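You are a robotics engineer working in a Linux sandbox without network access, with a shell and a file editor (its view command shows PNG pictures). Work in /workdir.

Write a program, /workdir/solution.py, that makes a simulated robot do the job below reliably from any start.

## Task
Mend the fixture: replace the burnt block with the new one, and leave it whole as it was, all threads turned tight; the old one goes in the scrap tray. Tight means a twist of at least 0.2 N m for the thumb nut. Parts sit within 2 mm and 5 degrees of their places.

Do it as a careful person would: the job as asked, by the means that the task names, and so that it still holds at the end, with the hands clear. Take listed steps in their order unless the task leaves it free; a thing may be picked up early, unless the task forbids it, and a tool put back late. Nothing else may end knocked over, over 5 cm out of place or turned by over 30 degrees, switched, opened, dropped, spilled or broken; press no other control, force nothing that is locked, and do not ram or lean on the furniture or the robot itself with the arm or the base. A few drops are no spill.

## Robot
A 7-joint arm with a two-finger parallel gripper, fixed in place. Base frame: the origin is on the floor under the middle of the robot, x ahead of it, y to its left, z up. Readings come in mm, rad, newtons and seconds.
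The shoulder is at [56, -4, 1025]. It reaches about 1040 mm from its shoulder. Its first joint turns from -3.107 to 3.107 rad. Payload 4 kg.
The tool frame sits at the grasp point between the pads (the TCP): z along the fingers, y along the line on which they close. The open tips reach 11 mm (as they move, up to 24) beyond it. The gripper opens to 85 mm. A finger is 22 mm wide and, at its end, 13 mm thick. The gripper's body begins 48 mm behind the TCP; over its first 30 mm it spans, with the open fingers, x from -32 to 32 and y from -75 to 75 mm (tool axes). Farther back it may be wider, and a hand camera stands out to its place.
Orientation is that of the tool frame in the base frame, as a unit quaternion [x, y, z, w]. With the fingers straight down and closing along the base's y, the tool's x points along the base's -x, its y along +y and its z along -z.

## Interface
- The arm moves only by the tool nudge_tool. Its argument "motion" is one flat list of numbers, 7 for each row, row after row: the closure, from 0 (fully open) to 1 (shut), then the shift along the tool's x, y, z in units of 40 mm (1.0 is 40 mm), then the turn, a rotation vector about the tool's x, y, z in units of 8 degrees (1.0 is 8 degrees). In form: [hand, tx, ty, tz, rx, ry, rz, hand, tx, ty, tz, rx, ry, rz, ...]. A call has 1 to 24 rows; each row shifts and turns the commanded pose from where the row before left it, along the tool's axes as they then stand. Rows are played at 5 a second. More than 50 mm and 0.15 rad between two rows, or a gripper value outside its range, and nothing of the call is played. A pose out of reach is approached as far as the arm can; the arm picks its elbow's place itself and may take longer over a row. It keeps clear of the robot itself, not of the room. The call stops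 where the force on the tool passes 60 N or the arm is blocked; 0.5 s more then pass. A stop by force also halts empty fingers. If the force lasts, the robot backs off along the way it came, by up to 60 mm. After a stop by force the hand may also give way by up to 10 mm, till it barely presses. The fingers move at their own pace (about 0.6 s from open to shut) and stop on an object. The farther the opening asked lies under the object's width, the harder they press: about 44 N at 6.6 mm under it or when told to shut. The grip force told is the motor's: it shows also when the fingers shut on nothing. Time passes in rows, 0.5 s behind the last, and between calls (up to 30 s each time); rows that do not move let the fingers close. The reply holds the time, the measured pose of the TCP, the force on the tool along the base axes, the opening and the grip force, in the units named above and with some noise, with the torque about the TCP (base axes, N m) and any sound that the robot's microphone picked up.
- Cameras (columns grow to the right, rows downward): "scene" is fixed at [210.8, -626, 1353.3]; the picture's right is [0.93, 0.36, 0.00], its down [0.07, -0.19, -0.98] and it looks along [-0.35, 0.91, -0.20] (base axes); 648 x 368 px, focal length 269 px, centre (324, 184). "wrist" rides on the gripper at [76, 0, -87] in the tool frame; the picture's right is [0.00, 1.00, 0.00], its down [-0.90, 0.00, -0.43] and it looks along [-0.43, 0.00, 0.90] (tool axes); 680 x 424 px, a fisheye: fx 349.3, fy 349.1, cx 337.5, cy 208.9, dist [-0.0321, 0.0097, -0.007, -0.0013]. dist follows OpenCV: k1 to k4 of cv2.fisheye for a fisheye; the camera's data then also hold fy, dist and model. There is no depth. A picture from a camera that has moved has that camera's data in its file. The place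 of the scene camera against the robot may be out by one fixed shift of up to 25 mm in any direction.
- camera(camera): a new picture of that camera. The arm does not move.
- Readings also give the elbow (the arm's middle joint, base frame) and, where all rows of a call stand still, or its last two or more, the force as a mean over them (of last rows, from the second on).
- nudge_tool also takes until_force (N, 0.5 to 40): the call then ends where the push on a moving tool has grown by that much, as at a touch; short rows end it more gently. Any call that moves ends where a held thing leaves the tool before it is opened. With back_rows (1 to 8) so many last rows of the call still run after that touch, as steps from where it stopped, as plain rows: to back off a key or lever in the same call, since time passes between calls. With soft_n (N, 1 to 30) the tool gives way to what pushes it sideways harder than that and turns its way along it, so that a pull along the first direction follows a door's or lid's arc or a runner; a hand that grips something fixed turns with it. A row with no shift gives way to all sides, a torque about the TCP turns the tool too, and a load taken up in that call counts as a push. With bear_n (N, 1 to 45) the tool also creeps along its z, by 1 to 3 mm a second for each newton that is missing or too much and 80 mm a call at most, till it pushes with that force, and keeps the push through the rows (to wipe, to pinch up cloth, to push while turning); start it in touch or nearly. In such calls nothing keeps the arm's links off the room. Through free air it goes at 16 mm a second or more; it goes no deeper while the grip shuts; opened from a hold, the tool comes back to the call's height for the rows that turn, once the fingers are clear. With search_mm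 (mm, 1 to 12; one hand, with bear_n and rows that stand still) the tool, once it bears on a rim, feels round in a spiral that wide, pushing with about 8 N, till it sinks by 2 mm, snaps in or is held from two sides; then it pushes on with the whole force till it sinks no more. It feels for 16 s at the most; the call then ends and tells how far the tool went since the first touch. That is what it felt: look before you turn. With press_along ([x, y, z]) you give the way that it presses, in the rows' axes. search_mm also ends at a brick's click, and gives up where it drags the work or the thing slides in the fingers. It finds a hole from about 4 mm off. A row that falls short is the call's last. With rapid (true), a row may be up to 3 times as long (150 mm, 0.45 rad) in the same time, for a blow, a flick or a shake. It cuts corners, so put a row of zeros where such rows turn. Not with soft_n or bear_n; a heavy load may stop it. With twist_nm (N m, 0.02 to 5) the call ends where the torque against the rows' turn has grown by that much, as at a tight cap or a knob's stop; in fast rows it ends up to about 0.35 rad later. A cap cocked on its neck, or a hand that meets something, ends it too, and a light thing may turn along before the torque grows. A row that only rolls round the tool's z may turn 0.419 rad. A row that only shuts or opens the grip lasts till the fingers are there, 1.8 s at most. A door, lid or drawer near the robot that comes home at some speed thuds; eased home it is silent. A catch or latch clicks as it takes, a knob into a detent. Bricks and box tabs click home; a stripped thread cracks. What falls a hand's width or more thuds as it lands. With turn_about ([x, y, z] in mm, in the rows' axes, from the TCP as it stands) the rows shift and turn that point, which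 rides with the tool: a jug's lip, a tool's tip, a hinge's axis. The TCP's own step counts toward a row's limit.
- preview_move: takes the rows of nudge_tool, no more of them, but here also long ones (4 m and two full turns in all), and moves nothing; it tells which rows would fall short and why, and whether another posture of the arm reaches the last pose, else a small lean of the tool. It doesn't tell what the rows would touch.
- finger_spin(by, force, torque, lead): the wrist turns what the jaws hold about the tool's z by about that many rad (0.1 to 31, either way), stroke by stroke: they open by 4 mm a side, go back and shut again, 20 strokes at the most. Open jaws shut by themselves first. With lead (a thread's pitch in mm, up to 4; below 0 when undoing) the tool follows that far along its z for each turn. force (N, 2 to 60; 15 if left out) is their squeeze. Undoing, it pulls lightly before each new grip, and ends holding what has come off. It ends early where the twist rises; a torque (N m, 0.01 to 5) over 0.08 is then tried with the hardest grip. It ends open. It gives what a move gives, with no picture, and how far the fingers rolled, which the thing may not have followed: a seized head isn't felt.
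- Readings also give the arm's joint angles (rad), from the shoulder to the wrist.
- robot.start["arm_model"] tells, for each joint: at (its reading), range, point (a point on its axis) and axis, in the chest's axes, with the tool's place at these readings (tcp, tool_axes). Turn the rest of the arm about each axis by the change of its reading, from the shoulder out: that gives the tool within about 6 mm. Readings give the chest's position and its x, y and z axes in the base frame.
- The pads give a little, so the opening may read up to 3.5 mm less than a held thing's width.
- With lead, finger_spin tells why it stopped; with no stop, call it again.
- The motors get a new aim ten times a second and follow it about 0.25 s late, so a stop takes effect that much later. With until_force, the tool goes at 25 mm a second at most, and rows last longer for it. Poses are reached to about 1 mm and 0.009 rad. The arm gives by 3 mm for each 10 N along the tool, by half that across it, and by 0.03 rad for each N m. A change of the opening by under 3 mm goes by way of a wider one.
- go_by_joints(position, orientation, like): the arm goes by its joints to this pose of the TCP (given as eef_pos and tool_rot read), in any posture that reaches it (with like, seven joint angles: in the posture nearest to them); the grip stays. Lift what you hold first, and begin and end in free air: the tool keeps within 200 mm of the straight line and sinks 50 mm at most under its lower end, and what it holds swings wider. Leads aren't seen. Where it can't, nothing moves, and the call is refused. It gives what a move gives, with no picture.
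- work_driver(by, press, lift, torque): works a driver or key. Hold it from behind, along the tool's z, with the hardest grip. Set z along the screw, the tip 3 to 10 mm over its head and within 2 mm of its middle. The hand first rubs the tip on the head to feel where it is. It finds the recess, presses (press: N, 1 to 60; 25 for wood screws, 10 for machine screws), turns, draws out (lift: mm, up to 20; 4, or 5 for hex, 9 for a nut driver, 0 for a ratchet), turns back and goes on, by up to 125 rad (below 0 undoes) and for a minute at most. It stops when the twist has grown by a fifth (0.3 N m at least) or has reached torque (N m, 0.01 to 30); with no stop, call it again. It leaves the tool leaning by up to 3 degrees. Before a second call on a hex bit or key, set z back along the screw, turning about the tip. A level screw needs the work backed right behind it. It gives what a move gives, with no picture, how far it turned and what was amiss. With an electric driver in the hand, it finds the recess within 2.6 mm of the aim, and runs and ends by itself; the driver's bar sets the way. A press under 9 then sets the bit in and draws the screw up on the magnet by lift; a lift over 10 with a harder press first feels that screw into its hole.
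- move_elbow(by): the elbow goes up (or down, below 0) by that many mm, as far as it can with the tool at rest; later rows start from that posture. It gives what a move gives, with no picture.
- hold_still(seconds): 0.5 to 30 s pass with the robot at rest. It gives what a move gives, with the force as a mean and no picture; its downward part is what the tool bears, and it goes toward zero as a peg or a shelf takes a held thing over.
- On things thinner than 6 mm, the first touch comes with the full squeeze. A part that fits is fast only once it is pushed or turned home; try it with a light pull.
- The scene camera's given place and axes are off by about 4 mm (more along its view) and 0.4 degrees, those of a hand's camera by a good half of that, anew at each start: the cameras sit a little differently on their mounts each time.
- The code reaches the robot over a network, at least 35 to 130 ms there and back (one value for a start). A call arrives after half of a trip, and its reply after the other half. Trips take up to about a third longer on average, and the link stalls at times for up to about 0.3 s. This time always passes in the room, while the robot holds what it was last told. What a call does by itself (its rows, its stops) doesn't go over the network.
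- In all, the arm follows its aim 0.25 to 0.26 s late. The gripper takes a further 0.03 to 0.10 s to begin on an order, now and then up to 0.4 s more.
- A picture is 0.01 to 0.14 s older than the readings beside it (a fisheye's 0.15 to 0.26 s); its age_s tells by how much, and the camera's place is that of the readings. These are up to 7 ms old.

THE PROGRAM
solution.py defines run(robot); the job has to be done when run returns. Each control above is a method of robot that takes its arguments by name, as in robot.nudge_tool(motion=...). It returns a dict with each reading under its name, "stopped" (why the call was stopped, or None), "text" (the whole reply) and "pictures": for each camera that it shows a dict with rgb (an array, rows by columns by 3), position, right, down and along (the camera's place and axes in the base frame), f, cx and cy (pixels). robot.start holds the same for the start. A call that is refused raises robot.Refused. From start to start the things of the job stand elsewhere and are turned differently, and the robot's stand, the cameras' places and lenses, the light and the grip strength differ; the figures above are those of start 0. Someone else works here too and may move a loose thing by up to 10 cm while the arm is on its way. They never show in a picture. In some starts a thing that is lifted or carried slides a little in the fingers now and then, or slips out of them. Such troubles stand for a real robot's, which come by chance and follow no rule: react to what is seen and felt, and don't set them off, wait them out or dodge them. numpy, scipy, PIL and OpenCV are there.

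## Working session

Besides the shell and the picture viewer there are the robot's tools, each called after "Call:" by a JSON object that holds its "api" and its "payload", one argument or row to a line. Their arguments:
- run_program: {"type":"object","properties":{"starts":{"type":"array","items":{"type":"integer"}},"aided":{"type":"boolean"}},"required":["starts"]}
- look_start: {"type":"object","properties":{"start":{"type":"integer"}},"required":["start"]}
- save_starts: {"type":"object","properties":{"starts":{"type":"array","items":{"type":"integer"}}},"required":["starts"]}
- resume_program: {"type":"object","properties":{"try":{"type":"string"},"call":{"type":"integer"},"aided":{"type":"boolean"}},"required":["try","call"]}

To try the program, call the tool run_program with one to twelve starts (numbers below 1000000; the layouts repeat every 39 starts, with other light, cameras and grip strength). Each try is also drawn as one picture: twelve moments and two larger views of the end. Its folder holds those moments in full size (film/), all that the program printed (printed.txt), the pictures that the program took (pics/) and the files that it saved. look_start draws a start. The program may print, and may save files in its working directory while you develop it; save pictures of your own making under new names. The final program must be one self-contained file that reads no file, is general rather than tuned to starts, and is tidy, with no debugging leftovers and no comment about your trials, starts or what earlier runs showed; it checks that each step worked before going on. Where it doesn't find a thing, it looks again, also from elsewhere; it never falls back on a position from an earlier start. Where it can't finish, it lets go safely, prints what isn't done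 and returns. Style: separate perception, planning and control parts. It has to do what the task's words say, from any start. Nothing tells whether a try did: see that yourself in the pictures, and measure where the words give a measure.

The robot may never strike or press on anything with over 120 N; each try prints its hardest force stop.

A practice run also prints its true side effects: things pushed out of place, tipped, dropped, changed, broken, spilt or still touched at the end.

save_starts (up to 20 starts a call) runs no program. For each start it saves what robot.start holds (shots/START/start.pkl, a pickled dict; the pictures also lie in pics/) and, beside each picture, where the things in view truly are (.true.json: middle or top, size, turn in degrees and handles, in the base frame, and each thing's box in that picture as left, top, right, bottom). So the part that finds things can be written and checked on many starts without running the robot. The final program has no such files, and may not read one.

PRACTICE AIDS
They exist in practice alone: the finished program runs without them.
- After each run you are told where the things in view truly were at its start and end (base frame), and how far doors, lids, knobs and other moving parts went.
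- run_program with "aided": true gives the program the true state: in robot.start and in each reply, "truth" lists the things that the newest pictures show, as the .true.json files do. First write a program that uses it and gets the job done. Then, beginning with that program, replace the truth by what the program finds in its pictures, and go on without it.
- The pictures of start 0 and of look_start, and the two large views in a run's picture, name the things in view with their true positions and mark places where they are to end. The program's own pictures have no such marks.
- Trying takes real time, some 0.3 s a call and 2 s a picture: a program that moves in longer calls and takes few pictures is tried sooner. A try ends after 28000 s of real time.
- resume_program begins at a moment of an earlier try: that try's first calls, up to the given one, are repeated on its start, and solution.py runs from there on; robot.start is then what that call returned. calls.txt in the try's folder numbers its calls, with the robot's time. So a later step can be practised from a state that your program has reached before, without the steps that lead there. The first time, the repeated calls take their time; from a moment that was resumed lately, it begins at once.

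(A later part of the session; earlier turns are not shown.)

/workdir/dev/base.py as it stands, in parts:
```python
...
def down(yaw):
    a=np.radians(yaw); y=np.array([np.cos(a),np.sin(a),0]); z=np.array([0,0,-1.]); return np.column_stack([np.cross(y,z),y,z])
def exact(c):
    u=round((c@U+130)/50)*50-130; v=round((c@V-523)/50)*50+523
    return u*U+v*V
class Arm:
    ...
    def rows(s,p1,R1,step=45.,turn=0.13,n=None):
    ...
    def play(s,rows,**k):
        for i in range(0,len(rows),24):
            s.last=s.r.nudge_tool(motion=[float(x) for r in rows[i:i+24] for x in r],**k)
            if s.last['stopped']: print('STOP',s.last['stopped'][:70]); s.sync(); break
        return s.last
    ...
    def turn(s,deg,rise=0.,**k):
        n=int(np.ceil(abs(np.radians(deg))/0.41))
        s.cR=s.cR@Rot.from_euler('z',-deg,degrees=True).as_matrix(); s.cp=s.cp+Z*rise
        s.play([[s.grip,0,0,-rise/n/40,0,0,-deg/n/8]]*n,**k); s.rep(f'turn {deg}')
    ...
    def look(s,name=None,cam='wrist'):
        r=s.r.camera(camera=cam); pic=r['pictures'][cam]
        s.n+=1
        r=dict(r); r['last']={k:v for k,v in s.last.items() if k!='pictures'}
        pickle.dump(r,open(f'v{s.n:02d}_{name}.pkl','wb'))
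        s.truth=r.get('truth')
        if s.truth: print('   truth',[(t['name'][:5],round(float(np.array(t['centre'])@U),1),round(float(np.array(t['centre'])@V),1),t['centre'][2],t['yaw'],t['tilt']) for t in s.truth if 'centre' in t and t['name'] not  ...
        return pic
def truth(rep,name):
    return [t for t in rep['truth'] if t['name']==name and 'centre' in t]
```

```bash
cd /workdir; d=$(ls -d runs/* | tail -1); echo $d; cat $d/printed.txt | sed -E "s/\('new b'[^)]*\), //; s/\('clamp'[^)]*\), //; s/\('burnt'[^)]*\)//" | grep -vE "^(hand 35|hand 15|turn 264|go)" | sed -E 's/^(turn -4 ).*(yaw=[^ ]*).*/\1\2/' | cut -c1-330
```

```text
runs/009_start35
turn -45 t=251.7 uvz=(-84.1,523.3,860.0) yaw=90.1 tilt=[0.1 0.2] F=[-0.3, 0.5, -0.1] M=[-0.01, -0.03, 0.0] gap=26.6 gf=47.6 q7=1.873 
fine[2] e=0.13 t=255.3 uvz=(-83.9,524.9,843.4) yaw=89.8 tilt=[0.1 0.2] F=[0.1, 0.0, 0.0] M=[-0.03, 0.0, -0.02] gap=26.6 gf=48.7 q7=1.857 
STOP stopped in row 7: the force on the tool changed by as much as was aske
STOP stopped in row 2: it sank and bears again, or is held from two sides; 
search t=261.6 uvz=(-84.1,522.9,832.2) yaw=89.9 tilt=[-0.1  0. ] F=[1.0, 0.9, -0.3] M=[0.01, -0.02, -0.01] gap=26.6 gf=48.3 q7=1.848 {'mean force': [-0.78, -0.39, 6.61], 'the tool went since the first touch': [-1.8, -1.8, -6.3]}
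   truth [('thumb', -176.1, 522.6, 807.0, -45.0, 0), ('thumb', -84.1, 522.6, 813.0, -90.0, 0), ]
turn -264 t=266.8 uvz=(-84.0,522.8,831.4) yaw=-174.3 tilt=[0.1 0.1] F=[0.0, -1.1, 3.6] M=[0.1, 0.01, -0.06] gap=26.6 gf=47.9 q7=-1.693 
turn -264 t=277.6 uvz=(-83.5,522.8,831.3) yaw=-174.4 tilt=[0.2 0. ] F=[2.6, -2.2, 2.1] M=[-0.14, 0.07, 0.02] gap=27.1 gf=47.4 q7=-1.712 
turn -264 t=289.1 uvz=(-83.9,523.0,829.3) yaw=-174.3 tilt=[-0.2  0.5] F=[0.1, 2.5, 0.6] M=[0.12, -0.01, -0.07] gap=26.1 gf=45.3 q7=-1.782 
turn -264 t=300.8 uvz=(-83.8,522.8,829.4) yaw=-174.5 tilt=[-0.   0.3] F=[1.5, -3.3, 0.1] M=[0.08, 0.01, 0.04] gap=26.5 gf=47.3 q7=-1.747 
turn -264 t=311.7 uvz=(-83.9,523.0,828.5) yaw=-174.6 tilt=[ 0. -0.] F=[1.5, -0.8, 2.1] M=[0.07, 0.07, 0.01] gap=26.7 gf=47.8 q7=-1.73 
turn -264 t=322.9 uvz=(-83.9,522.9,827.3) yaw=-174.0 tilt=[0.1 0.1] F=[0.9, -2.9, -0.6] M=[0.05, -0.04, 0.06] gap=27.0 gf=47.8 q7=-1.7 
turn -264 t=333.8 uvz=(-83.4,522.5,826.8) yaw=-174.1 tilt=[0.1 0.1] F=[2.5, -1.6, 0.4] M=[0.08, -0.02, -0.02] gap=26.8 gf=46.9 q7=-1.716 
turn -264 t=345.2 uvz=(-84.1,523.3,825.7) yaw=-173.8 tilt=[-0.2  0.1] F=[-0.3, -0.3, 0.1] M=[0.09, 0.0, 0.0] gap=26.3 gf=45.8 q7=-1.714 
STOP stopped in row 4: the torque grew by the amount asked; the commanded p
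turn -264 t=354.1 uvz=(-84.4,522.9,826.1) yaw=27.3 tilt=[-0.3  0. ] F=[-0.5, 1.5, 0.3] M=[0.02, -0.02, -0.06] gap=26.5 gf=48.2 q7=0.733 
   truth [('thumb', -176.1, 522.6, 807.0, -45.0, 0), ('thumb', -84.1, 522.6, 807.0, -104.0, 0), ]
turn 62.67415346180313 t=356.6 uvz=(-84.4,523.2,826.2) yaw=90.2 tilt=[-0.6  0.1] F=[0.9, -0.7, 0.3] M=[0.02, 0.02, -0.04] gap=34.9 gf=0.1 q7=1.321 
fine[11] e=0.47 t=368.9 uvz=(-84.1,522.6,824.6) yaw=89.8 tilt=[0.1 0.1] F=[1.0, 0.1, -0.6] M=[0.0, -0.03, 0.0] gap=34.9 gf=0.1 q7=1.304 
   truth [('thumb', -176.1, 522.6, 807.0, -45.0, 0), ('thumb', -84.1, 522.6, 807.0, -104.0, 0), ]
turn -4 yaw=86.2
Mz [0.15, -0.01, 0.14, -0.05, 0.07] 0.06
turn -4 yaw=82.0
Mz [0.21, 0.03, 0.09, 0.03, -0.07] 0.06
turn -4 yaw=78.3
Mz [0.12, 0.13, 0.19, 0.14, 0.01] 0.12
turn -4 yaw=74.3
Mz [0.31, -0.05, -0.07, 0.23, -0.07] 0.07
   truth [('thumb', -176.1, 522.6, 807.0, -45.0, 0), ('thumb', -84.1, 522.6, 807.0, -120.0, 0), ]
turn -4 yaw=70.3
Mz [0.14, 0.11, 0.06, 0.23, 0.12] 0.13
turn -4 yaw=66.7
Mz [0.35, 0.19, -0.07, 0.14, 0.2] 0.16
turn -4 yaw=62.3
Mz [0.23, 0.02, 0.01, -0.07, -0.01] 0.04
turn -4 yaw=58.9
Mz [0.47, 0.32, 0.05, 0.15, 0.29] 0.26
   truth [('thumb', -176.1, 522.6, 807.0, -45.0, 0), ('thumb', -84.1, 522.6, 807.0, -135.0, 0), ]
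turn -4 yaw=54.8
Mz [0.58, 0.05, -0.02, 0.35, 0.09] 0.21
turn -4 yaw=50.8
Mz [0.57, 0.41, 0.04, 0.18, 0.06] 0.25
turn -4 yaw=46.6
Mz [0.49, 0.04, -0.03, 0.27, 0.03] 0.16
turn -4 yaw=42.9
Mz [0.45, 0.03, 0.06, 0.31, 0.4] 0.25
   truth [('thumb', -176.1, 522.6, 807.0, -45.0, 0), ('thumb', -84.1, 522.6, 807.0, -144.0, 0), ]
turn -4 yaw=38.8
Mz [0.4, 0.32, 0.26, 0.27, 0.14] 0.28
turn -4 yaw=34.6
Mz [0.36, -0.02, -0.17, 0.2, 0.08] 0.09
turn -4 yaw=30.5
Mz [0.28, -0.03, 0.05, 0.13, 0.08] 0.1
turn -4 yaw=26.5
Mz [0.22, 0.15, -0.04, -0.3, -0.2] -0.03
   truth [('thumb', -176.1, 522.6, 807.0, -45.0, 0), ('thumb', -84.1, 522.6, 807.0, -144.0, 0), ]
   truth [('thumb', -176.1, 522.6, 807.0, -45.0, 0), ('thumb', -84.1, 522.6, 807.0, -144.0, 0), ]
hand 36 t=451.9 uvz=(-84.4,523.0,825.3) yaw=25.7 tilt=[0.4 0. ] F=[0.3, -0.4, -0.4] M=[0.0, -0.01, 0.02] gap=36.0 gf=0.0 q7=0.304 {'mean force': [-0.01, -0.06, -0.22]}
   truth [('thumb', -176.1, 522.6, 807.0, -45.0, 0), ('thumb', -84.1, 522.6, 807.0, -144.0, 0), ]
```

```bash
cd /workdir
cat > dev/p6.py <<'E'
def run(robot):
    a=Arm(robot)
    c=exact(np.array(truth(robot.start,'clamp plate')[0]['centre']))
    def go(p,h,ty=0,tx=0):
        R=down(h-45)@Rot.from_euler('yx',[ty,tx],degrees=True).as_matrix()
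        a.play(a.rows(np.array(p,float),R,step=48,turn=0.145)+[[a.grip,0,0,0,0,0,0]]*2)
    a.play(a.rows(a.p*[1,1,0]+Z*1100,a.cR))
    a.play(a.rows(c+V*80+Z*1090,a.cR)); a.turn(-135)
    go(c+V*80+Z*1090,0); a.look('over'); T=a.truth
    go(c+V*60+Z*980,0); a.look('cal')
    go(c+V*50+Z*860,0); a.look('cal')
    go(c+V*80+Z*870,0,ty=-20); a.look('cal')
    go(c+V*40+Z*860,0); a.turn(-90)
    go(c+V*40+Z*860,-90); a.look('cal')
    go(c+V*20+Z*860,-90,tx=-20); a.look('cal')
    go(c+V*40+Z*860,-90);  a.turn(-45)
    go(c+V*40+Z*860,-135); a.look('cal')
    go(c+V*40+Z*900,-135); a.turn(135)
    b=[t for t in T if t['name']=='new block']
    if b:
        b=np.array(b[0]['centre'])*[1,1,0]
        if (b-c)@U>0:
            go(b+Z*900,0); go(b+Z*850,0); a.look('block')
    print('TRUTH',c.tolist(),T)
E
cat dev/base.py dev/p6.py > solution.py
```

```text
(no output)
```

Call:
{"api": "run_program", "payload": {
  "starts": [39,40,41,42,43,44,45,46,47,48,49,50],
  "aided": true
}}

```text
start 39: the program ran to its end; ended at 29 s after 26 calls; force stops 0; side effects: none; picture: runs/010_start39/film.png
truly, at the start (base frame, mm): new block middle [397.0, 328.0, 763.0], turned 139.0 degrees; clamp plate middle [278.0, 462.0, 795.0], turned -45.0 degrees; thumb nut middle [245.0, 494.0, 807.0], turned -45.0 degrees; thumb nut middle [310.0, 429.0, 807.0], turned -45.0 degrees; burnt block middle [278.0, 462.0, 798.0], turned -45.0 degrees; scrap tray top [557.0, 301.0, 754.0], turned -43.0 degrees; leaflet middle [19.0, 845.0, 883.0], turned -37.0 degrees
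truly, at the end (base frame, mm): new block middle [397.0, 328.0, 763.0], turned 139.0 degrees; clamp plate middle [278.0, 462.0, 795.0], turned -45.0 degrees; thumb nut middle [245.0, 494.0, 807.0], turned -45.0 degrees; thumb nut middle [310.0, 429.0, 807.0], turned -45.0 degrees; burnt block middle [278.0, 462.0, 798.0], turned -45.0 degrees; scrap tray top [557.0, 301.0, 754.0], turned -43.0 degrees; scrap tray middle [557.0, 301.0, 765.0], turned -43.0 degrees
45.0, 0), ('thumb', -176.1, 522.6, 807.0, -45.0, 0), ('thumb', -84.1, 522.6, 807.0, -45.0, 0), ('burnt', -130.1, 523.3, 798.0, -45.0, 0)]
   truth [('new b', 48.8, 512.7, 763.0, 139.0, 0), ('clamp', -130.1, 523.3, 795.0, -45.0, 0), ('thumb', -176.1, 522.6, 807.0, -45.0, 0), ('thumb', -84.1, 522.6, 807.0, -45.0, 0), ('burnt', -130.1, 523.3, 798.0, -45.0, 0)]
turn -90 t=15.5 uvz=(-130.2,563.2,859.3) yaw=-135.0 tilt=[ 0.1 -0. ] F=[-0.5, 0.0, -0.5] M=[-0.01, -0.02, -0.01] gap=85.2 gf=0.0 q7=-1.314 
   truth [('new b', 48.8, 512.7, 763.0, 139.0, 0), ('clamp', -130.1, 523.3, 795.0, -45.0, 0), ('thumb', -176.1, 522.6, 807.0, -45.0, 0), ('thumb', -84.1, 522.6, 807.0, -45.0, 0), ('burnt', -130.1, 523.3, 798.0, -45.0, 0)]
   truth [('new b', 48.8, 512.7, 763.0, 139.0, 0), ('clamp', -130.1, 523.3, 795.0, -45.0, 0), ('thumb', -176.1, 522.6, 807.0, -45.0, 0), ('thumb', -84.1, 522.6, 807.0, -45.0, 0), ('burnt', -130.1, 523.3, 798.0, -45.0, 0)]
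turn -45 t=21.1 uvz=(-129.4,562.7,860.1) yaw=180.0 tilt=[0.2 0. ] F=[-1.3, 0.5, 0.1] M=[-0.01, 0.0, 0.03] gap=85.2 gf=0.1 q7=-1.944 
   truth [('new b', 48.8, 512.7, 763.0, 139.0, 0), ('clamp', -130.1, 523.3, 795.0, -45.0, 0), ('thumb', -176.1, 522.6, 807.0, -45.0, 0), ('thumb', -84.1, 522.6, 807.0, -45.0, 0), ('burnt', -130.1, 523.3, 798.0, -45.0, 0)]
turn 135 t=25.9 uvz=(-130.0,564.9,899.6) yaw=-44.9 tilt=[ 0.1 -0.1] F=[-0.3, 0.9, 0.0] M=[-0.01, 0.03, 0.01] gap=85.2 gf=0.1 q7=-0.517 
   truth [('new b', 48.8, 512.7, 763.0, 139.0, 0), ('clamp', -130.1, 523.3, 795.0, -45.0, 0), ('thumb', -176.1, 522.6, 807.0, -45.0, 0), ('thumb', -84.1, 522.6, 807.0, -45.0, 0), ('burnt', -130.1, 523.3, 798.0, -45.0, 0)]
TRUTH [277.89296500631315, 461.7407281148155, 0.0] [{'name': 'new block', 'centre': [397.0, 328.0, 763.0], 'size': [52.0, 22.0, 26.0], 'yaw': 139.0, 'tilt': 0, 'foot_top_z': [750.0, 776.0]}, {'name': 'clamp plate', 'centre': [278.0, 462.0, 795.0], 'size': [120.0, 36.0, 8.0], 'yaw': -45.0, 'tilt': 0, 'foot_top_z': [791.0, 799.0]}, {'name': 'thumb nut', 'centre': [245.0, 494.0, 807.0], 'size': [27.0, 27.0, 17.0], 'yaw': -45.0, 'tilt': 0, 'foot_top_z': [799.0, 816.0]}, {'name': 'thumb nut', 'centre': [310.0, 429.0, 807.0], 'size': [27.0, 27.0, 17.0], 'yaw': -45.0, 'tilt': 0, 'foot_top_z': [799.0, 816.0]}, {'name': 'burnt block', 'centre': [278.0, 462.0, 798.0], 'size': [52.0, 22.0, 26.0], 'yaw': -45.0, 'tilt': 0, 'foot_top_z': [785.0, 811.0]}, {'name': 'scrap tray', 'top': [557.0, 301.0, 754.0], 'size': [114.0, 144.0], 'yaw': -43.0}]

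start 40: the program ran to its end; ended at 32 s after 26 calls; force stops 0; side effects: none; picture: runs/010_start40/film.png
truly, at the start (base frame, mm): new block middle [384.0, 529.0, 763.0], turned -113.0 degrees; clamp plate middle [207.0, 532.0, 795.0], turned -45.0 degrees; thumb nut middle [175.0, 565.0, 807.0], turned -45.0 degrees; thumb nut middle [240.0, 500.0, 807.0], turned -45.0 degrees; burnt block middle [207.0, 532.0, 798.0], turned -45.0 degrees; scrap tray top [442.0, 359.0, 754.0], turned -71.0 degrees; scrap tray middle [442.0, 359.0, 765.0], turned -71.0 degrees
truly, at the end (base frame, mm): new block middle [384.0, 529.0, 763.0], turned -113.0 degrees; clamp plate middle [207.0, 532.0, 795.0], turned -45.0 degrees; thumb nut middle [175.0, 565.0, 807.0], turned -45.0 degrees; thumb nut middle [240.0, 500.0, 807.0], turned -45.0 degrees; burnt block middle [207.0, 532.0, 798.0], turned -45.0 degrees; scrap tray top [442.0, 359.0, 754.0], turned -71.0 degrees; scrap tray middle [442.0, 359.0, 765.0], turned -71.0 degrees
2.5, 645.6, 763.0, -113.0, 0), ('clamp', -229.8, 522.6, 795.0, -45.0, 0), ('thumb', -275.8, 523.3, 807.0, -45.0, 0), ('thumb', -183.8, 523.3, 807.0, -45.0, 0), ('burnt', -229.8, 522.6, 798.0, -45.0, 0)]
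turn -90 t=17.3 uvz=(-230.4,562.9,859.0) yaw=-135.4 tilt=[ 0.2 -0.1] F=[0.0, -0.4, 0.2] M=[-0.01, 0.02, -0.03] gap=85.3 gf=0.0 q7=-1.428 
   truth [('new b', -102.5, 645.6, 763.0, -113.0, 0), ('clamp', -229.8, 522.6, 795.0, -45.0, 0), ('thumb', -275.8, 523.3, 807.0, -45.0, 0), ('thumb', -183.8, 523.3, 807.0, -45.0, 0), ('burnt', -229.8, 522.6, 798.0, -45.0, 0)]
   truth [('new b', -102.5, 645.6, 763.0, -113.0, 0), ('clamp', -229.8, 522.6, 795.0, -45.0, 0), ('thumb', -275.8, 523.3, 807.0, -45.0, 0), ('thumb', -183.8, 523.3, 807.0, -45.0, 0), ('burnt', -229.8, 522.6, 798.0, -45.0, 0)]
turn -45 t=23.5 uvz=(-230.0,562.7,858.9) yaw=180.0 tilt=[0.  0.2] F=[0.3, 0.3, 0.0] M=[0.03, 0.02, -0.02] gap=85.3 gf=0.0 q7=-2.162 
   truth [('new b', -102.5, 645.6, 763.0, -113.0, 0), ('clamp', -229.8, 522.6, 795.0, -45.0, 0), ('thumb', -275.8, 523.3, 807.0, -45.0, 0), ('thumb', -183.8, 523.3, 807.0, -45.0, 0), ('burnt', -229.8, 522.6, 798.0, -45.0, 0)]
turn 135 t=28.4 uvz=(-230.3,563.5,900.2) yaw=-44.7 tilt=[-0.1 -0.3] F=[-0.9, 0.0, 0.1] M=[-0.02, 0.01, 0.01] gap=85.3 gf=0.1 q7=-0.602 
   truth [('new b', -102.5, 645.6, 763.0, -113.0, 0), ('clamp', -229.8, 522.6, 795.0, -45.0, 0), ('thumb', -275.8, 523.3, 807.0, -45.0, 0), ('thumb', -183.8, 523.3, 807.0, -45.0, 0), ('burnt', -229.8, 522.6, 798.0, -45.0, 0)]
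TRUTH [207.18228688765842, 532.4514062334703, 0.0] [{'name': 'new block', 'centre': [384.0, 529.0, 763.0], 'size': [52.0, 22.0, 26.0], 'yaw': -113.0, 'tilt': 0, 'foot_top_z': [750.0, 776.0]}, {'name': 'clamp plate', 'centre': [207.0, 532.0, 795.0], 'size': [120.0, 36.0, 8.0], 'yaw': -45.0, 'tilt': 0, 'foot_top_z': [791.0, 799.0]}, {'name': 'thumb nut', 'centre': [175.0, 565.0, 807.0], 'size': [27.0, 27.0, 17.0], 'yaw': -45.0, 'tilt': 0, 'foot_top_z': [799.0, 816.0]}, {'name': 'thumb nut', 'centre': [240.0, 500.0, 807.0], 'size': [27.0, 27.0, 17.0], 'yaw': -45.0, 'tilt': 0, 'foot_top_z': [799.0, 816.0]}, {'name': 'burnt block', 'centre': [207.0, 532.0, 798.0], 'size': [52.0, 22.0, 26.0], 'yaw': -45.0, 'tilt': 0, 'foot_top_z': [785.0, 811.0]}, {'name': 'scrap tray', 'top': [442.0, 359.0, 754.0], 'size': [114.0, 144.0], 'yaw': -71.0}, {'name': 'scrap tray', 'centre': [442.0, 359.0, 765.0], 'size': [120.0, 150.0, 30.0], 'yaw': -71.0, 'tilt': 0, 'foot_top_z': [750.0, 780.0]}]

start 41: the program ran to its end; ended at 33 s after 26 calls; force stops 0; side effects: none; picture: runs/010_start41/film.png
truly, at the start (base frame, mm): new block middle [365.0, 453.0, 763.0], turned 145.0 degrees; clamp plate middle [313.0, 568.0, 795.0], turned -45.0 degrees; thumb nut middle [281.0, 600.0, 807.0], turned -45.0 degrees; thumb nut middle [346.0, 535.0, 807.0], turned -45.0 degrees; burnt block middle [313.0, 568.0, 798.0], turned -45.0 degrees; scrap tray top [543.0, 468.0, 754.0], turned 158.0 degrees; scrap tray middle [543.0, 468.0, 765.0], turned 158.0 degrees
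truly, at the end (base frame, mm): new block middle [365.0, 453.0, 763.0], turned 145.0 degrees; clamp plate middle [313.0, 568.0, 795.0], turned -45.0 degrees; thumb nut middle [281.0, 600.0, 807.0], turned -45.0 degrees; thumb nut middle [346.0, 535.0, 807.0], turned -45.0 degrees; burnt block middle [313.0, 568.0, 798.0], turned -45.0 degrees; scrap tray top [543.0, 468.0, 754.0], turned 158.0 degrees; scrap tray middle [543.0, 468.0, 765.0], turned 158.0 degrees
h [('new b', -62.2, 578.4, 763.0, 145.0, 0), ('clamp', -180.3, 623.0, 795.0, -45.0, 0), ('thumb', -225.6, 623.0, 807.0, -45.0, 0), ('thumb', -133.6, 623.0, 807.0, -45.0, 0), ('burnt', -180.3, 623.0, 798.0, -45.0, 0)]
turn -90 t=18.2 uvz=(-168.5,592.2,861.7) yaw=-135.2 tilt=[0.9 1. ] F=[0.6, -0.2, -1.0] M=[0.0, -0.02, 0.0] gap=85.0 gf=0.1 q7=-1.445 
   truth [('new b', -62.2, 578.4, 763.0, 145.0, 0), ('clamp', -180.3, 623.0, 795.0, -45.0, 0), ('thumb', -225.6, 623.0, 807.0, -45.0, 0), ('thumb', -133.6, 623.0, 807.0, -45.0, 0), ('burnt', -180.3, 623.0, 798.0, -45.0, 0)]
   truth [('new b', -62.2, 578.4, 763.0, 145.0, 0), ('clamp', -180.3, 623.0, 795.0, -45.0, 0), ('thumb', -225.6, 623.0, 807.0, -45.0, 0), ('thumb', -133.6, 623.0, 807.0, -45.0, 0), ('burnt', -180.3, 623.0, 798.0, -45.0, 0)]
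turn -45 t=24.3 uvz=(-167.8,593.3,861.4) yaw=180.0 tilt=[0.7 0.7] F=[-1.0, 0.3, 0.1] M=[0.05, -0.03, 0.02] gap=85.0 gf=0.1 q7=-2.086 
   truth [('new b', -62.2, 578.4, 763.0, 145.0, 0), ('clamp', -180.3, 623.0, 795.0, -45.0, 0), ('thumb', -225.6, 623.0, 807.0, -45.0, 0), ('thumb', -133.6, 623.0, 807.0, -45.0, 0), ('burnt', -180.3, 623.0, 798.0, -45.0, 0)]
turn 135 t=29.1 uvz=(-168.5,591.6,902.2) yaw=-44.7 tilt=[1.  0.9] F=[-0.1, 0.9, -0.1] M=[0.02, 0.01, -0.03] gap=85.0 gf=0.0 q7=-0.578 
   truth [('new b', -62.2, 578.4, 763.0, 145.0, 0), ('clamp', -180.3, 623.0, 795.0, -45.0, 0), ('thumb', -225.6, 623.0, 807.0, -45.0, 0), ('thumb', -133.6, 623.0, 807.0, -45.0, 0), ('burnt', -180.3, 623.0, 798.0, -45.0, 0)]
TRUTH [313.2483040656405, 567.8067452927976, 0.0] [{'name': 'new block', 'centre': [365.0, 453.0, 763.0], 'size': [52.0, 22.0, 26.0], 'yaw': 145.0, 'tilt': 0, 'foot_top_z': [750.0, 776.0]}, {'name': 'clamp plate', 'centre': [313.0, 568.0, 795.0], 'size': [120.0, 36.0, 8.0], 'yaw': -45.0, 'tilt': 0, 'foot_top_z': [791.0, 799.0]}, {'name': 'thumb nut', 'centre': [281.0, 600.0, 807.0], 'size': [27.0, 27.0, 17.0], 'yaw': -45.0, 'tilt': 0, 'foot_top_z': [799.0, 816.0]}, {'name': 'thumb nut', 'centre': [346.0, 535.0, 807.0], 'size': [27.0, 27.0, 17.0], 'yaw': -45.0, 'tilt': 0, 'foot_top_z': [799.0, 816.0]}, {'name': 'burnt block', 'centre': [313.0, 568.0, 798.0], 'size': [52.0, 22.0, 26.0], 'yaw': -45.0, 'tilt': 0, 'foot_top_z': [785.0, 811.0]}, {'name': 'scrap tray', 'top': [543.0, 468.0, 754.0], 'size': [114.0, 144.0], 'yaw': 158.0}, {'name': 'scrap tray', 'centre': [543.0, 468.0, 765.0], 'size': [120.0, 150.0, 30.0], 'yaw': 158.0, 'tilt': 0, 'foot_top_z': [750.0, 780.0]}]

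start 42: the program ran to its end; ended at 31 s after 26 calls; force stops 0; side effects: none; picture: runs/010_start42/film.png
truly, at the start (base frame, mm): new block middle [500.0, 404.0, 763.0], turned -20.0 degrees; clamp plate middle [313.0, 497.0, 795.0], turned -45.0 degrees; thumb nut middle [281.0, 530.0, 807.0], turned -45.0 degrees; thumb nut middle [346.0, 465.0, 807.0], turned -45.0 degrees; burnt block middle [313.0, 497.0, 798.0], turned -45.0 degrees; scrap tray top [633.0, 339.0, 754.0], turned -33.0 degrees
truly, at the end (base frame, mm): new block middle [500.0, 404.0, 763.0], turned -20.0 degrees; clamp plate middle [313.0, 497.0, 795.0], turned -45.0 degrees; thumb nut middle [281.0, 530.0, 807.0], turned -45.0 degrees; thumb nut middle [346.0, 465.0, 807.0], turned -45.0 degrees; burnt block middle [313.0, 497.0, 798.0], turned -45.0 degrees; scrap tray top [633.0, 339.0, 754.0], turned -33.0 degrees; scrap tray middle [633.0, 339.0, 765.0], turned -33.0 degrees
95.0, -45.0, 0), ('thumb', -176.1, 573.5, 807.0, -45.0, 0), ('thumb', -84.1, 573.5, 807.0, -45.0, 0), ('burnt', -130.1, 572.8, 798.0, -45.0, 0)]
   truth [('new b', 67.9, 639.2, 763.0, -20.0, 0), ('clamp', -130.1, 572.8, 795.0, -45.0, 0), ('thumb', -176.1, 573.5, 807.0, -45.0, 0), ('thumb', -84.1, 573.5, 807.0, -45.0, 0), ('burnt', -130.1, 572.8, 798.0, -45.0, 0)]
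turn -90 t=17.5 uvz=(-129.3,609.1,856.2) yaw=-135.3 tilt=[1.3 1.4] F=[1.2, 0.7, -1.0] M=[-0.07, 0.04, -0.02] gap=85.2 gf=0.0 q7=-1.354 
   truth [('new b', 67.9, 639.2, 763.0, -20.0, 0), ('clamp', -130.1, 572.8, 795.0, -45.0, 0), ('thumb', -176.1, 573.5, 807.0, -45.0, 0), ('thumb', -84.1, 573.5, 807.0, -45.0, 0), ('burnt', -130.1, 572.8, 798.0, -45.0, 0)]
   truth [('new b', 67.9, 639.2, 763.0, -20.0, 0), ('clamp', -130.1, 572.8, 795.0, -45.0, 0), ('thumb', -176.1, 573.5, 807.0, -45.0, 0), ('thumb', -84.1, 573.5, 807.0, -45.0, 0), ('burnt', -130.1, 572.8, 798.0, -45.0, 0)]
turn -45 t=23.4 uvz=(-129.3,608.2,856.7) yaw=180.0 tilt=[1.5 1.4] F=[0.7, -0.3, -0.4] M=[0.03, 0.0, 0.02] gap=85.2 gf=0.1 q7=-2.018 
   truth [('new b', 67.9, 639.2, 763.0, -20.0, 0), ('clamp', -130.1, 572.8, 795.0, -45.0, 0), ('thumb', -176.1, 573.5, 807.0, -45.0, 0), ('thumb', -84.1, 573.5, 807.0, -45.0, 0), ('burnt', -130.1, 572.8, 798.0, -45.0, 0)]
turn 135 t=28.1 uvz=(-129.5,607.1,897.8) yaw=-44.9 tilt=[1.5 1.5] F=[-0.5, -0.6, 0.5] M=[0.01, 0.0, -0.03] gap=85.2 gf=0.0 q7=-0.531 
   truth [('new b', 67.9, 639.2, 763.0, -20.0, 0), ('clamp', -130.1, 572.8, 795.0, -45.0, 0), ('thumb', -176.1, 573.5, 807.0, -45.0, 0), ('thumb', -84.1, 573.5, 807.0, -45.0, 0), ('burnt', -130.1, 572.8, 798.0, -45.0, 0)]
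TRUTH [313.2483040656405, 497.0960671741429, 0.0] [{'name': 'new block', 'centre': [500.0, 404.0, 763.0], 'size': [52.0, 22.0, 26.0], 'yaw': -20.0, 'tilt': 0, 'foot_top_z': [750.0, 776.0]}, {'name': 'clamp plate', 'centre': [313.0, 497.0, 795.0], 'size': [120.0, 36.0, 8.0], 'yaw': -45.0, 'tilt': 0, 'foot_top_z': [791.0, 799.0]}, {'name': 'thumb nut', 'centre': [281.0, 530.0, 807.0], 'size': [27.0, 27.0, 17.0], 'yaw': -45.0, 'tilt': 0, 'foot_top_z': [799.0, 816.0]}, {'name': 'thumb nut', 'centre': [346.0, 465.0, 807.0], 'size': [27.0, 27.0, 17.0], 'yaw': -45.0, 'tilt': 0, 'foot_top_z': [799.0, 816.0]}, {'name': 'burnt block', 'centre': [313.0, 497.0, 798.0], 'size': [52.0, 22.0, 26.0], 'yaw': -45.0, 'tilt': 0, 'foot_top_z': [785.0, 811.0]}, {'name': 'scrap tray', 'top': [633.0, 339.0, 754.0], 'size': [114.0, 144.0], 'yaw': -33.0}]

start 43: the program ran to its end; ended at 33 s after 26 calls; force stops 0; side effects: none; picture: runs/010_start43/film.png
truly, at the start (base frame, mm): new block middle [383.0, 442.0, 763.0], turned -27.0 degrees; clamp plate middle [278.0, 532.0, 795.0], turned -45.0 degrees; thumb nut middle [245.0, 565.0, 807.0], turned -45.0 degrees; thumb nut middle [310.0, 500.0, 807.0], turned -45.0 degrees; burnt block middle [278.0, 532.0, 798.0], turned -45.0 degrees; scrap tray top [531.0, 333.0, 754.0], turned -29.0 degrees
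truly, at the end (base frame, mm): new block middle [383.0, 442.0, 763.0], turned -27.0 degrees; clamp plate middle [278.0, 532.0, 795.0], turned -45.0 degrees; thumb nut middle [245.0, 565.0, 807.0], turned -45.0 degrees; thumb nut middle [310.0, 500.0, 807.0], turned -45.0 degrees; burnt block middle [278.0, 532.0, 798.0], turned -45.0 degrees; scrap tray top [531.0, 333.0, 754.0], turned -29.0 degrees; scrap tray middle [531.0, 333.0, 765.0], turned -29.0 degrees
 0), ('thumb', -226.3, 572.8, 807.0, -45.0, 0), ('thumb', -134.4, 572.8, 807.0, -45.0, 0), ('burnt', -179.6, 572.8, 798.0, -45.0, 0)]
   truth [('new b', -41.7, 583.4, 763.0, -27.0, 0), ('clamp', -179.6, 572.8, 795.0, -45.0, 0), ('thumb', -226.3, 572.8, 807.0, -45.0, 0), ('thumb', -134.4, 572.8, 807.0, -45.0, 0), ('burnt', -179.6, 572.8, 798.0, -45.0, 0)]
turn -90 t=18.6 uvz=(-179.7,591.1,859.4) yaw=-135.2 tilt=[1.2 1.5] F=[0.7, 0.1, 0.2] M=[0.01, 0.0, -0.01] gap=85.3 gf=0.2 q7=-1.297 
   truth [('new b', -41.7, 583.4, 763.0, -27.0, 0), ('clamp', -179.6, 572.8, 795.0, -45.0, 0), ('thumb', -226.3, 572.8, 807.0, -45.0, 0), ('thumb', -134.4, 572.8, 807.0, -45.0, 0), ('burnt', -179.6, 572.8, 798.0, -45.0, 0)]
   truth [('new b', -41.7, 583.4, 763.0, -27.0, 0), ('clamp', -179.6, 572.8, 795.0, -45.0, 0), ('thumb', -226.3, 572.8, 807.0, -45.0, 0), ('thumb', -134.4, 572.8, 807.0, -45.0, 0), ('burnt', -179.6, 572.8, 798.0, -45.0, 0)]
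turn -45 t=24.8 uvz=(-180.0,591.8,858.9) yaw=179.8 tilt=[1.2 1.1] F=[-0.4, -0.1, 0.2] M=[0.01, -0.04, -0.02] gap=85.3 gf=0.0 q7=-2.061 
   truth [('new b', -41.7, 583.4, 763.0, -27.0, 0), ('clamp', -179.6, 572.8, 795.0, -45.0, 0), ('thumb', -226.3, 572.8, 807.0, -45.0, 0), ('thumb', -134.4, 572.8, 807.0, -45.0, 0), ('burnt', -179.6, 572.8, 798.0, -45.0, 0)]
turn 135 t=29.9 uvz=(-180.2,590.4,899.2) yaw=-44.8 tilt=[1.4 1.4] F=[-0.3, -1.0, 0.0] M=[0.01, 0.05, 0.03] gap=85.3 gf=0.1 q7=-0.506 
   truth [('new b', -41.7, 583.4, 763.0, -27.0, 0), ('clamp', -179.6, 572.8, 795.0, -45.0, 0), ('thumb', -226.3, 572.8, 807.0, -45.0, 0), ('thumb', -134.4, 572.8, 807.0, -45.0, 0), ('burnt', -179.6, 572.8, 798.0, -45.0, 0)]
TRUTH [277.89296500631315, 532.4514062334703, 0.0] [{'name': 'new block', 'centre': [383.0, 442.0, 763.0], 'size': [52.0, 22.0, 26.0], 'yaw': -27.0, 'tilt': 0, 'foot_top_z': [750.0, 776.0]}, {'name': 'clamp plate', 'centre': [278.0, 532.0, 795.0], 'size': [120.0, 36.0, 8.0], 'yaw': -45.0, 'tilt': 0, 'foot_top_z': [791.0, 799.0]}, {'name': 'thumb nut', 'centre': [245.0, 565.0, 807.0], 'size': [27.0, 27.0, 17.0], 'yaw': -45.0, 'tilt': 0, 'foot_top_z': [799.0, 816.0]}, {'name': 'thumb nut', 'centre': [310.0, 500.0, 807.0], 'size': [27.0, 27.0, 17.0], 'yaw': -45.0, 'tilt': 0, 'foot_top_z': [799.0, 816.0]}, {'name': 'burnt block', 'centre': [278.0, 532.0, 798.0], 'size': [52.0, 22.0, 26.0], 'yaw': -45.0, 'tilt': 0, 'foot_top_z': [785.0, 811.0]}, {'name': 'scrap tray', 'top': [531.0, 333.0, 754.0], 'size': [114.0, 144.0], 'yaw': -29.0}]

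start 44: the program ran to its end; ended at 33 s after 26 calls; force stops 0; side effects: none; picture: runs/010_start44/film.png
truly, at the start (base frame, mm): new block middle [448.0, 596.0, 763.0], turned -71.0 degrees; clamp plate middle [278.0, 603.0, 795.0], turned -45.0 degrees; thumb nut middle [245.0, 636.0, 807.0], turned -45.0 degrees; thumb nut middle [310.0, 571.0, 807.0], turned -45.0 degrees; burnt block middle [278.0, 603.0, 798.0], turned -45.0 degrees; scrap tray top [568.0, 490.0, 754.0], turned -61.0 degrees
truly, at the end (base frame, mm): new block middle [448.0, 596.0, 763.0], turned -71.0 degrees; clamp plate middle [278.0, 603.0, 795.0], turned -45.0 degrees; thumb nut middle [245.0, 636.0, 807.0], turned -45.0 degrees; thumb nut middle [310.0, 571.0, 807.0], turned -45.0 degrees; burnt block middle [278.0, 603.0, 798.0], turned -45.0 degrees; scrap tray top [568.0, 490.0, 754.0], turned -61.0 degrees; scrap tray middle [568.0, 490.0, 765.0], turned -61.0 degrees
mb', -276.5, 623.0, 807.0, -45.0, 0), ('thumb', -184.6, 623.0, 807.0, -45.0, 0), ('burnt', -229.8, 623.0, 798.0, -45.0, 0)]
   truth [('new b', -104.7, 738.2, 763.0, -71.0, 0), ('clamp', -229.8, 623.0, 795.0, -45.0, 0), ('thumb', -276.5, 623.0, 807.0, -45.0, 0), ('thumb', -184.6, 623.0, 807.0, -45.0, 0), ('burnt', -229.8, 623.0, 798.0, -45.0, 0)]
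turn -90 t=18.7 uvz=(-245.1,563.0,862.2) yaw=-135.0 tilt=[-0.   0.3] F=[-1.3, -0.5, 0.0] M=[0.0, -0.01, -0.04] gap=84.9 gf=0.1 q7=-1.482 
   truth [('new b', -104.7, 738.2, 763.0, -71.0, 0), ('clamp', -229.8, 623.0, 795.0, -45.0, 0), ('thumb', -276.5, 623.0, 807.0, -45.0, 0), ('thumb', -184.6, 623.0, 807.0, -45.0, 0), ('burnt', -229.8, 623.0, 798.0, -45.0, 0)]
   truth [('new b', -104.7, 738.2, 763.0, -71.0, 0), ('clamp', -229.8, 623.0, 795.0, -45.0, 0), ('thumb', -276.5, 623.0, 807.0, -45.0, 0), ('thumb', -184.6, 623.0, 807.0, -45.0, 0), ('burnt', -229.8, 623.0, 798.0, -45.0, 0)]
turn -45 t=24.5 uvz=(-245.3,562.9,862.3) yaw=179.8 tilt=[ 0.2 -0. ] F=[0.0, -0.3, -0.7] M=[-0.01, 0.03, 0.02] gap=84.9 gf=0.1 q7=-2.231 
   truth [('new b', -104.7, 738.2, 763.0, -71.0, 0), ('clamp', -229.8, 623.0, 795.0, -45.0, 0), ('thumb', -276.5, 623.0, 807.0, -45.0, 0), ('thumb', -184.6, 623.0, 807.0, -45.0, 0), ('burnt', -229.8, 623.0, 798.0, -45.0, 0)]
turn 135 t=29.3 uvz=(-244.4,563.1,901.8) yaw=-44.8 tilt=[-0.1 -0. ] F=[0.2, 1.0, 1.1] M=[0.0, -0.01, 0.03] gap=84.9 gf=0.1 q7=-0.667 
   truth [('new b', -104.7, 738.2, 763.0, -71.0, 0), ('clamp', -229.8, 623.0, 795.0, -45.0, 0), ('thumb', -276.5, 623.0, 807.0, -45.0, 0), ('thumb', -184.6, 623.0, 807.0, -45.0, 0), ('burnt', -229.8, 623.0, 798.0, -45.0, 0)]
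TRUTH [277.89296500631315, 603.162084352125, 0.0] [{'name': 'new block', 'centre': [448.0, 596.0, 763.0], 'size': [52.0, 22.0, 26.0], 'yaw': -71.0, 'tilt': 0, 'foot_top_z': [750.0, 776.0]}, {'name': 'clamp plate', 'centre': [278.0, 603.0, 795.0], 'size': [120.0, 36.0, 8.0], 'yaw': -45.0, 'tilt': 0, 'foot_top_z': [791.0, 799.0]}, {'name': 'thumb nut', 'centre': [245.0, 636.0, 807.0], 'size': [27.0, 27.0, 17.0], 'yaw': -45.0, 'tilt': 0, 'foot_top_z': [799.0, 816.0]}, {'name': 'thumb nut', 'centre': [310.0, 571.0, 807.0], 'size': [27.0, 27.0, 17.0], 'yaw': -45.0, 'tilt': 0, 'foot_top_z': [799.0, 816.0]}, {'name': 'burnt block', 'centre': [278.0, 603.0, 798.0], 'size': [52.0, 22.0, 26.0], 'yaw': -45.0, 'tilt': 0, 'foot_top_z': [785.0, 811.0]}, {'name': 'scrap tray', 'top': [568.0, 490.0, 754.0], 'size': [114.0, 144.0], 'yaw': -61.0}]

start 45: the program ran to its end; ended at 31 s after 26 calls; force stops 0; side effects: none; picture: runs/010_start45/film.png
truly, at the start (base frame, mm): new block middle [214.0, 492.0, 763.0], turned 145.0 degrees; clamp plate middle [136.0, 603.0, 795.0], turned -45.0 degrees; thumb nut middle [104.0, 636.0, 807.0], turned -45.0 degrees; thumb nut middle [169.0, 571.0, 807.0], turned -45.0 degrees; burnt block middle [136.0, 603.0, 798.0], turned -45.0 degrees; scrap tray top [373.0, 469.0, 754.0], turned -56.0 degrees; scrap tray middle [373.0, 469.0, 765.0], turned -56.0 degrees
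truly, at the end (base frame, mm): new block middle [214.0, 492.0, 763.0], turned 145.0 degrees; clamp plate middle [136.0, 603.0, 795.0], turned -45.0 degrees; thumb nut middle [104.0, 636.0, 807.0], turned -45.0 degrees; thumb nut middle [169.0, 571.0, 807.0], turned -45.0 degrees; burnt block middle [136.0, 603.0, 798.0], turned -45.0 degrees; scrap tray top [373.0, 469.0, 754.0], turned -56.0 degrees; scrap tray middle [373.0, 469.0, 765.0], turned -56.0 degrees
 b', -196.6, 499.2, 763.0, 145.0, 0), ('clamp', -330.2, 522.6, 795.0, -45.0, 0), ('thumb', -376.2, 523.3, 807.0, -45.0, 0), ('thumb', -284.3, 523.3, 807.0, -45.0, 0), ('burnt', -330.2, 522.6, 798.0, -45.0, 0)]
turn -90 t=17.4 uvz=(-307.5,527.6,862.1) yaw=-135.2 tilt=[0.1 0.2] F=[0.3, 0.9, 0.2] M=[0.02, 0.04, -0.04] gap=85.4 gf=0.1 q7=-1.614 
   truth [('new b', -196.6, 499.2, 763.0, 145.0, 0), ('clamp', -330.2, 522.6, 795.0, -45.0, 0), ('thumb', -376.2, 523.3, 807.0, -45.0, 0), ('thumb', -284.3, 523.3, 807.0, -45.0, 0), ('burnt', -330.2, 522.6, 798.0, -45.0, 0)]
   truth [('new b', -196.6, 499.2, 763.0, 145.0, 0), ('clamp', -330.2, 522.6, 795.0, -45.0, 0), ('thumb', -376.2, 523.3, 807.0, -45.0, 0), ('thumb', -284.3, 523.3, 807.0, -45.0, 0), ('burnt', -330.2, 522.6, 798.0, -45.0, 0)]
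turn -45 t=23.1 uvz=(-307.5,527.2,861.8) yaw=179.6 tilt=[ 0.2 -0. ] F=[-0.2, 0.2, -1.1] M=[-0.02, 0.01, -0.01] gap=85.4 gf=0.1 q7=-2.36 
   truth [('new b', -196.6, 499.2, 763.0, 145.0, 0), ('clamp', -330.2, 522.6, 795.0, -45.0, 0), ('thumb', -376.2, 523.3, 807.0, -45.0, 0), ('thumb', -284.3, 523.3, 807.0, -45.0, 0), ('burnt', -330.2, 522.6, 798.0, -45.0, 0)]
turn 135 t=27.9 uvz=(-307.0,527.6,901.7) yaw=-45.1 tilt=[ 0.2 -0.2] F=[-0.6, 0.3, 1.2] M=[0.02, 0.01, 0.01] gap=85.4 gf=0.0 q7=-0.798 
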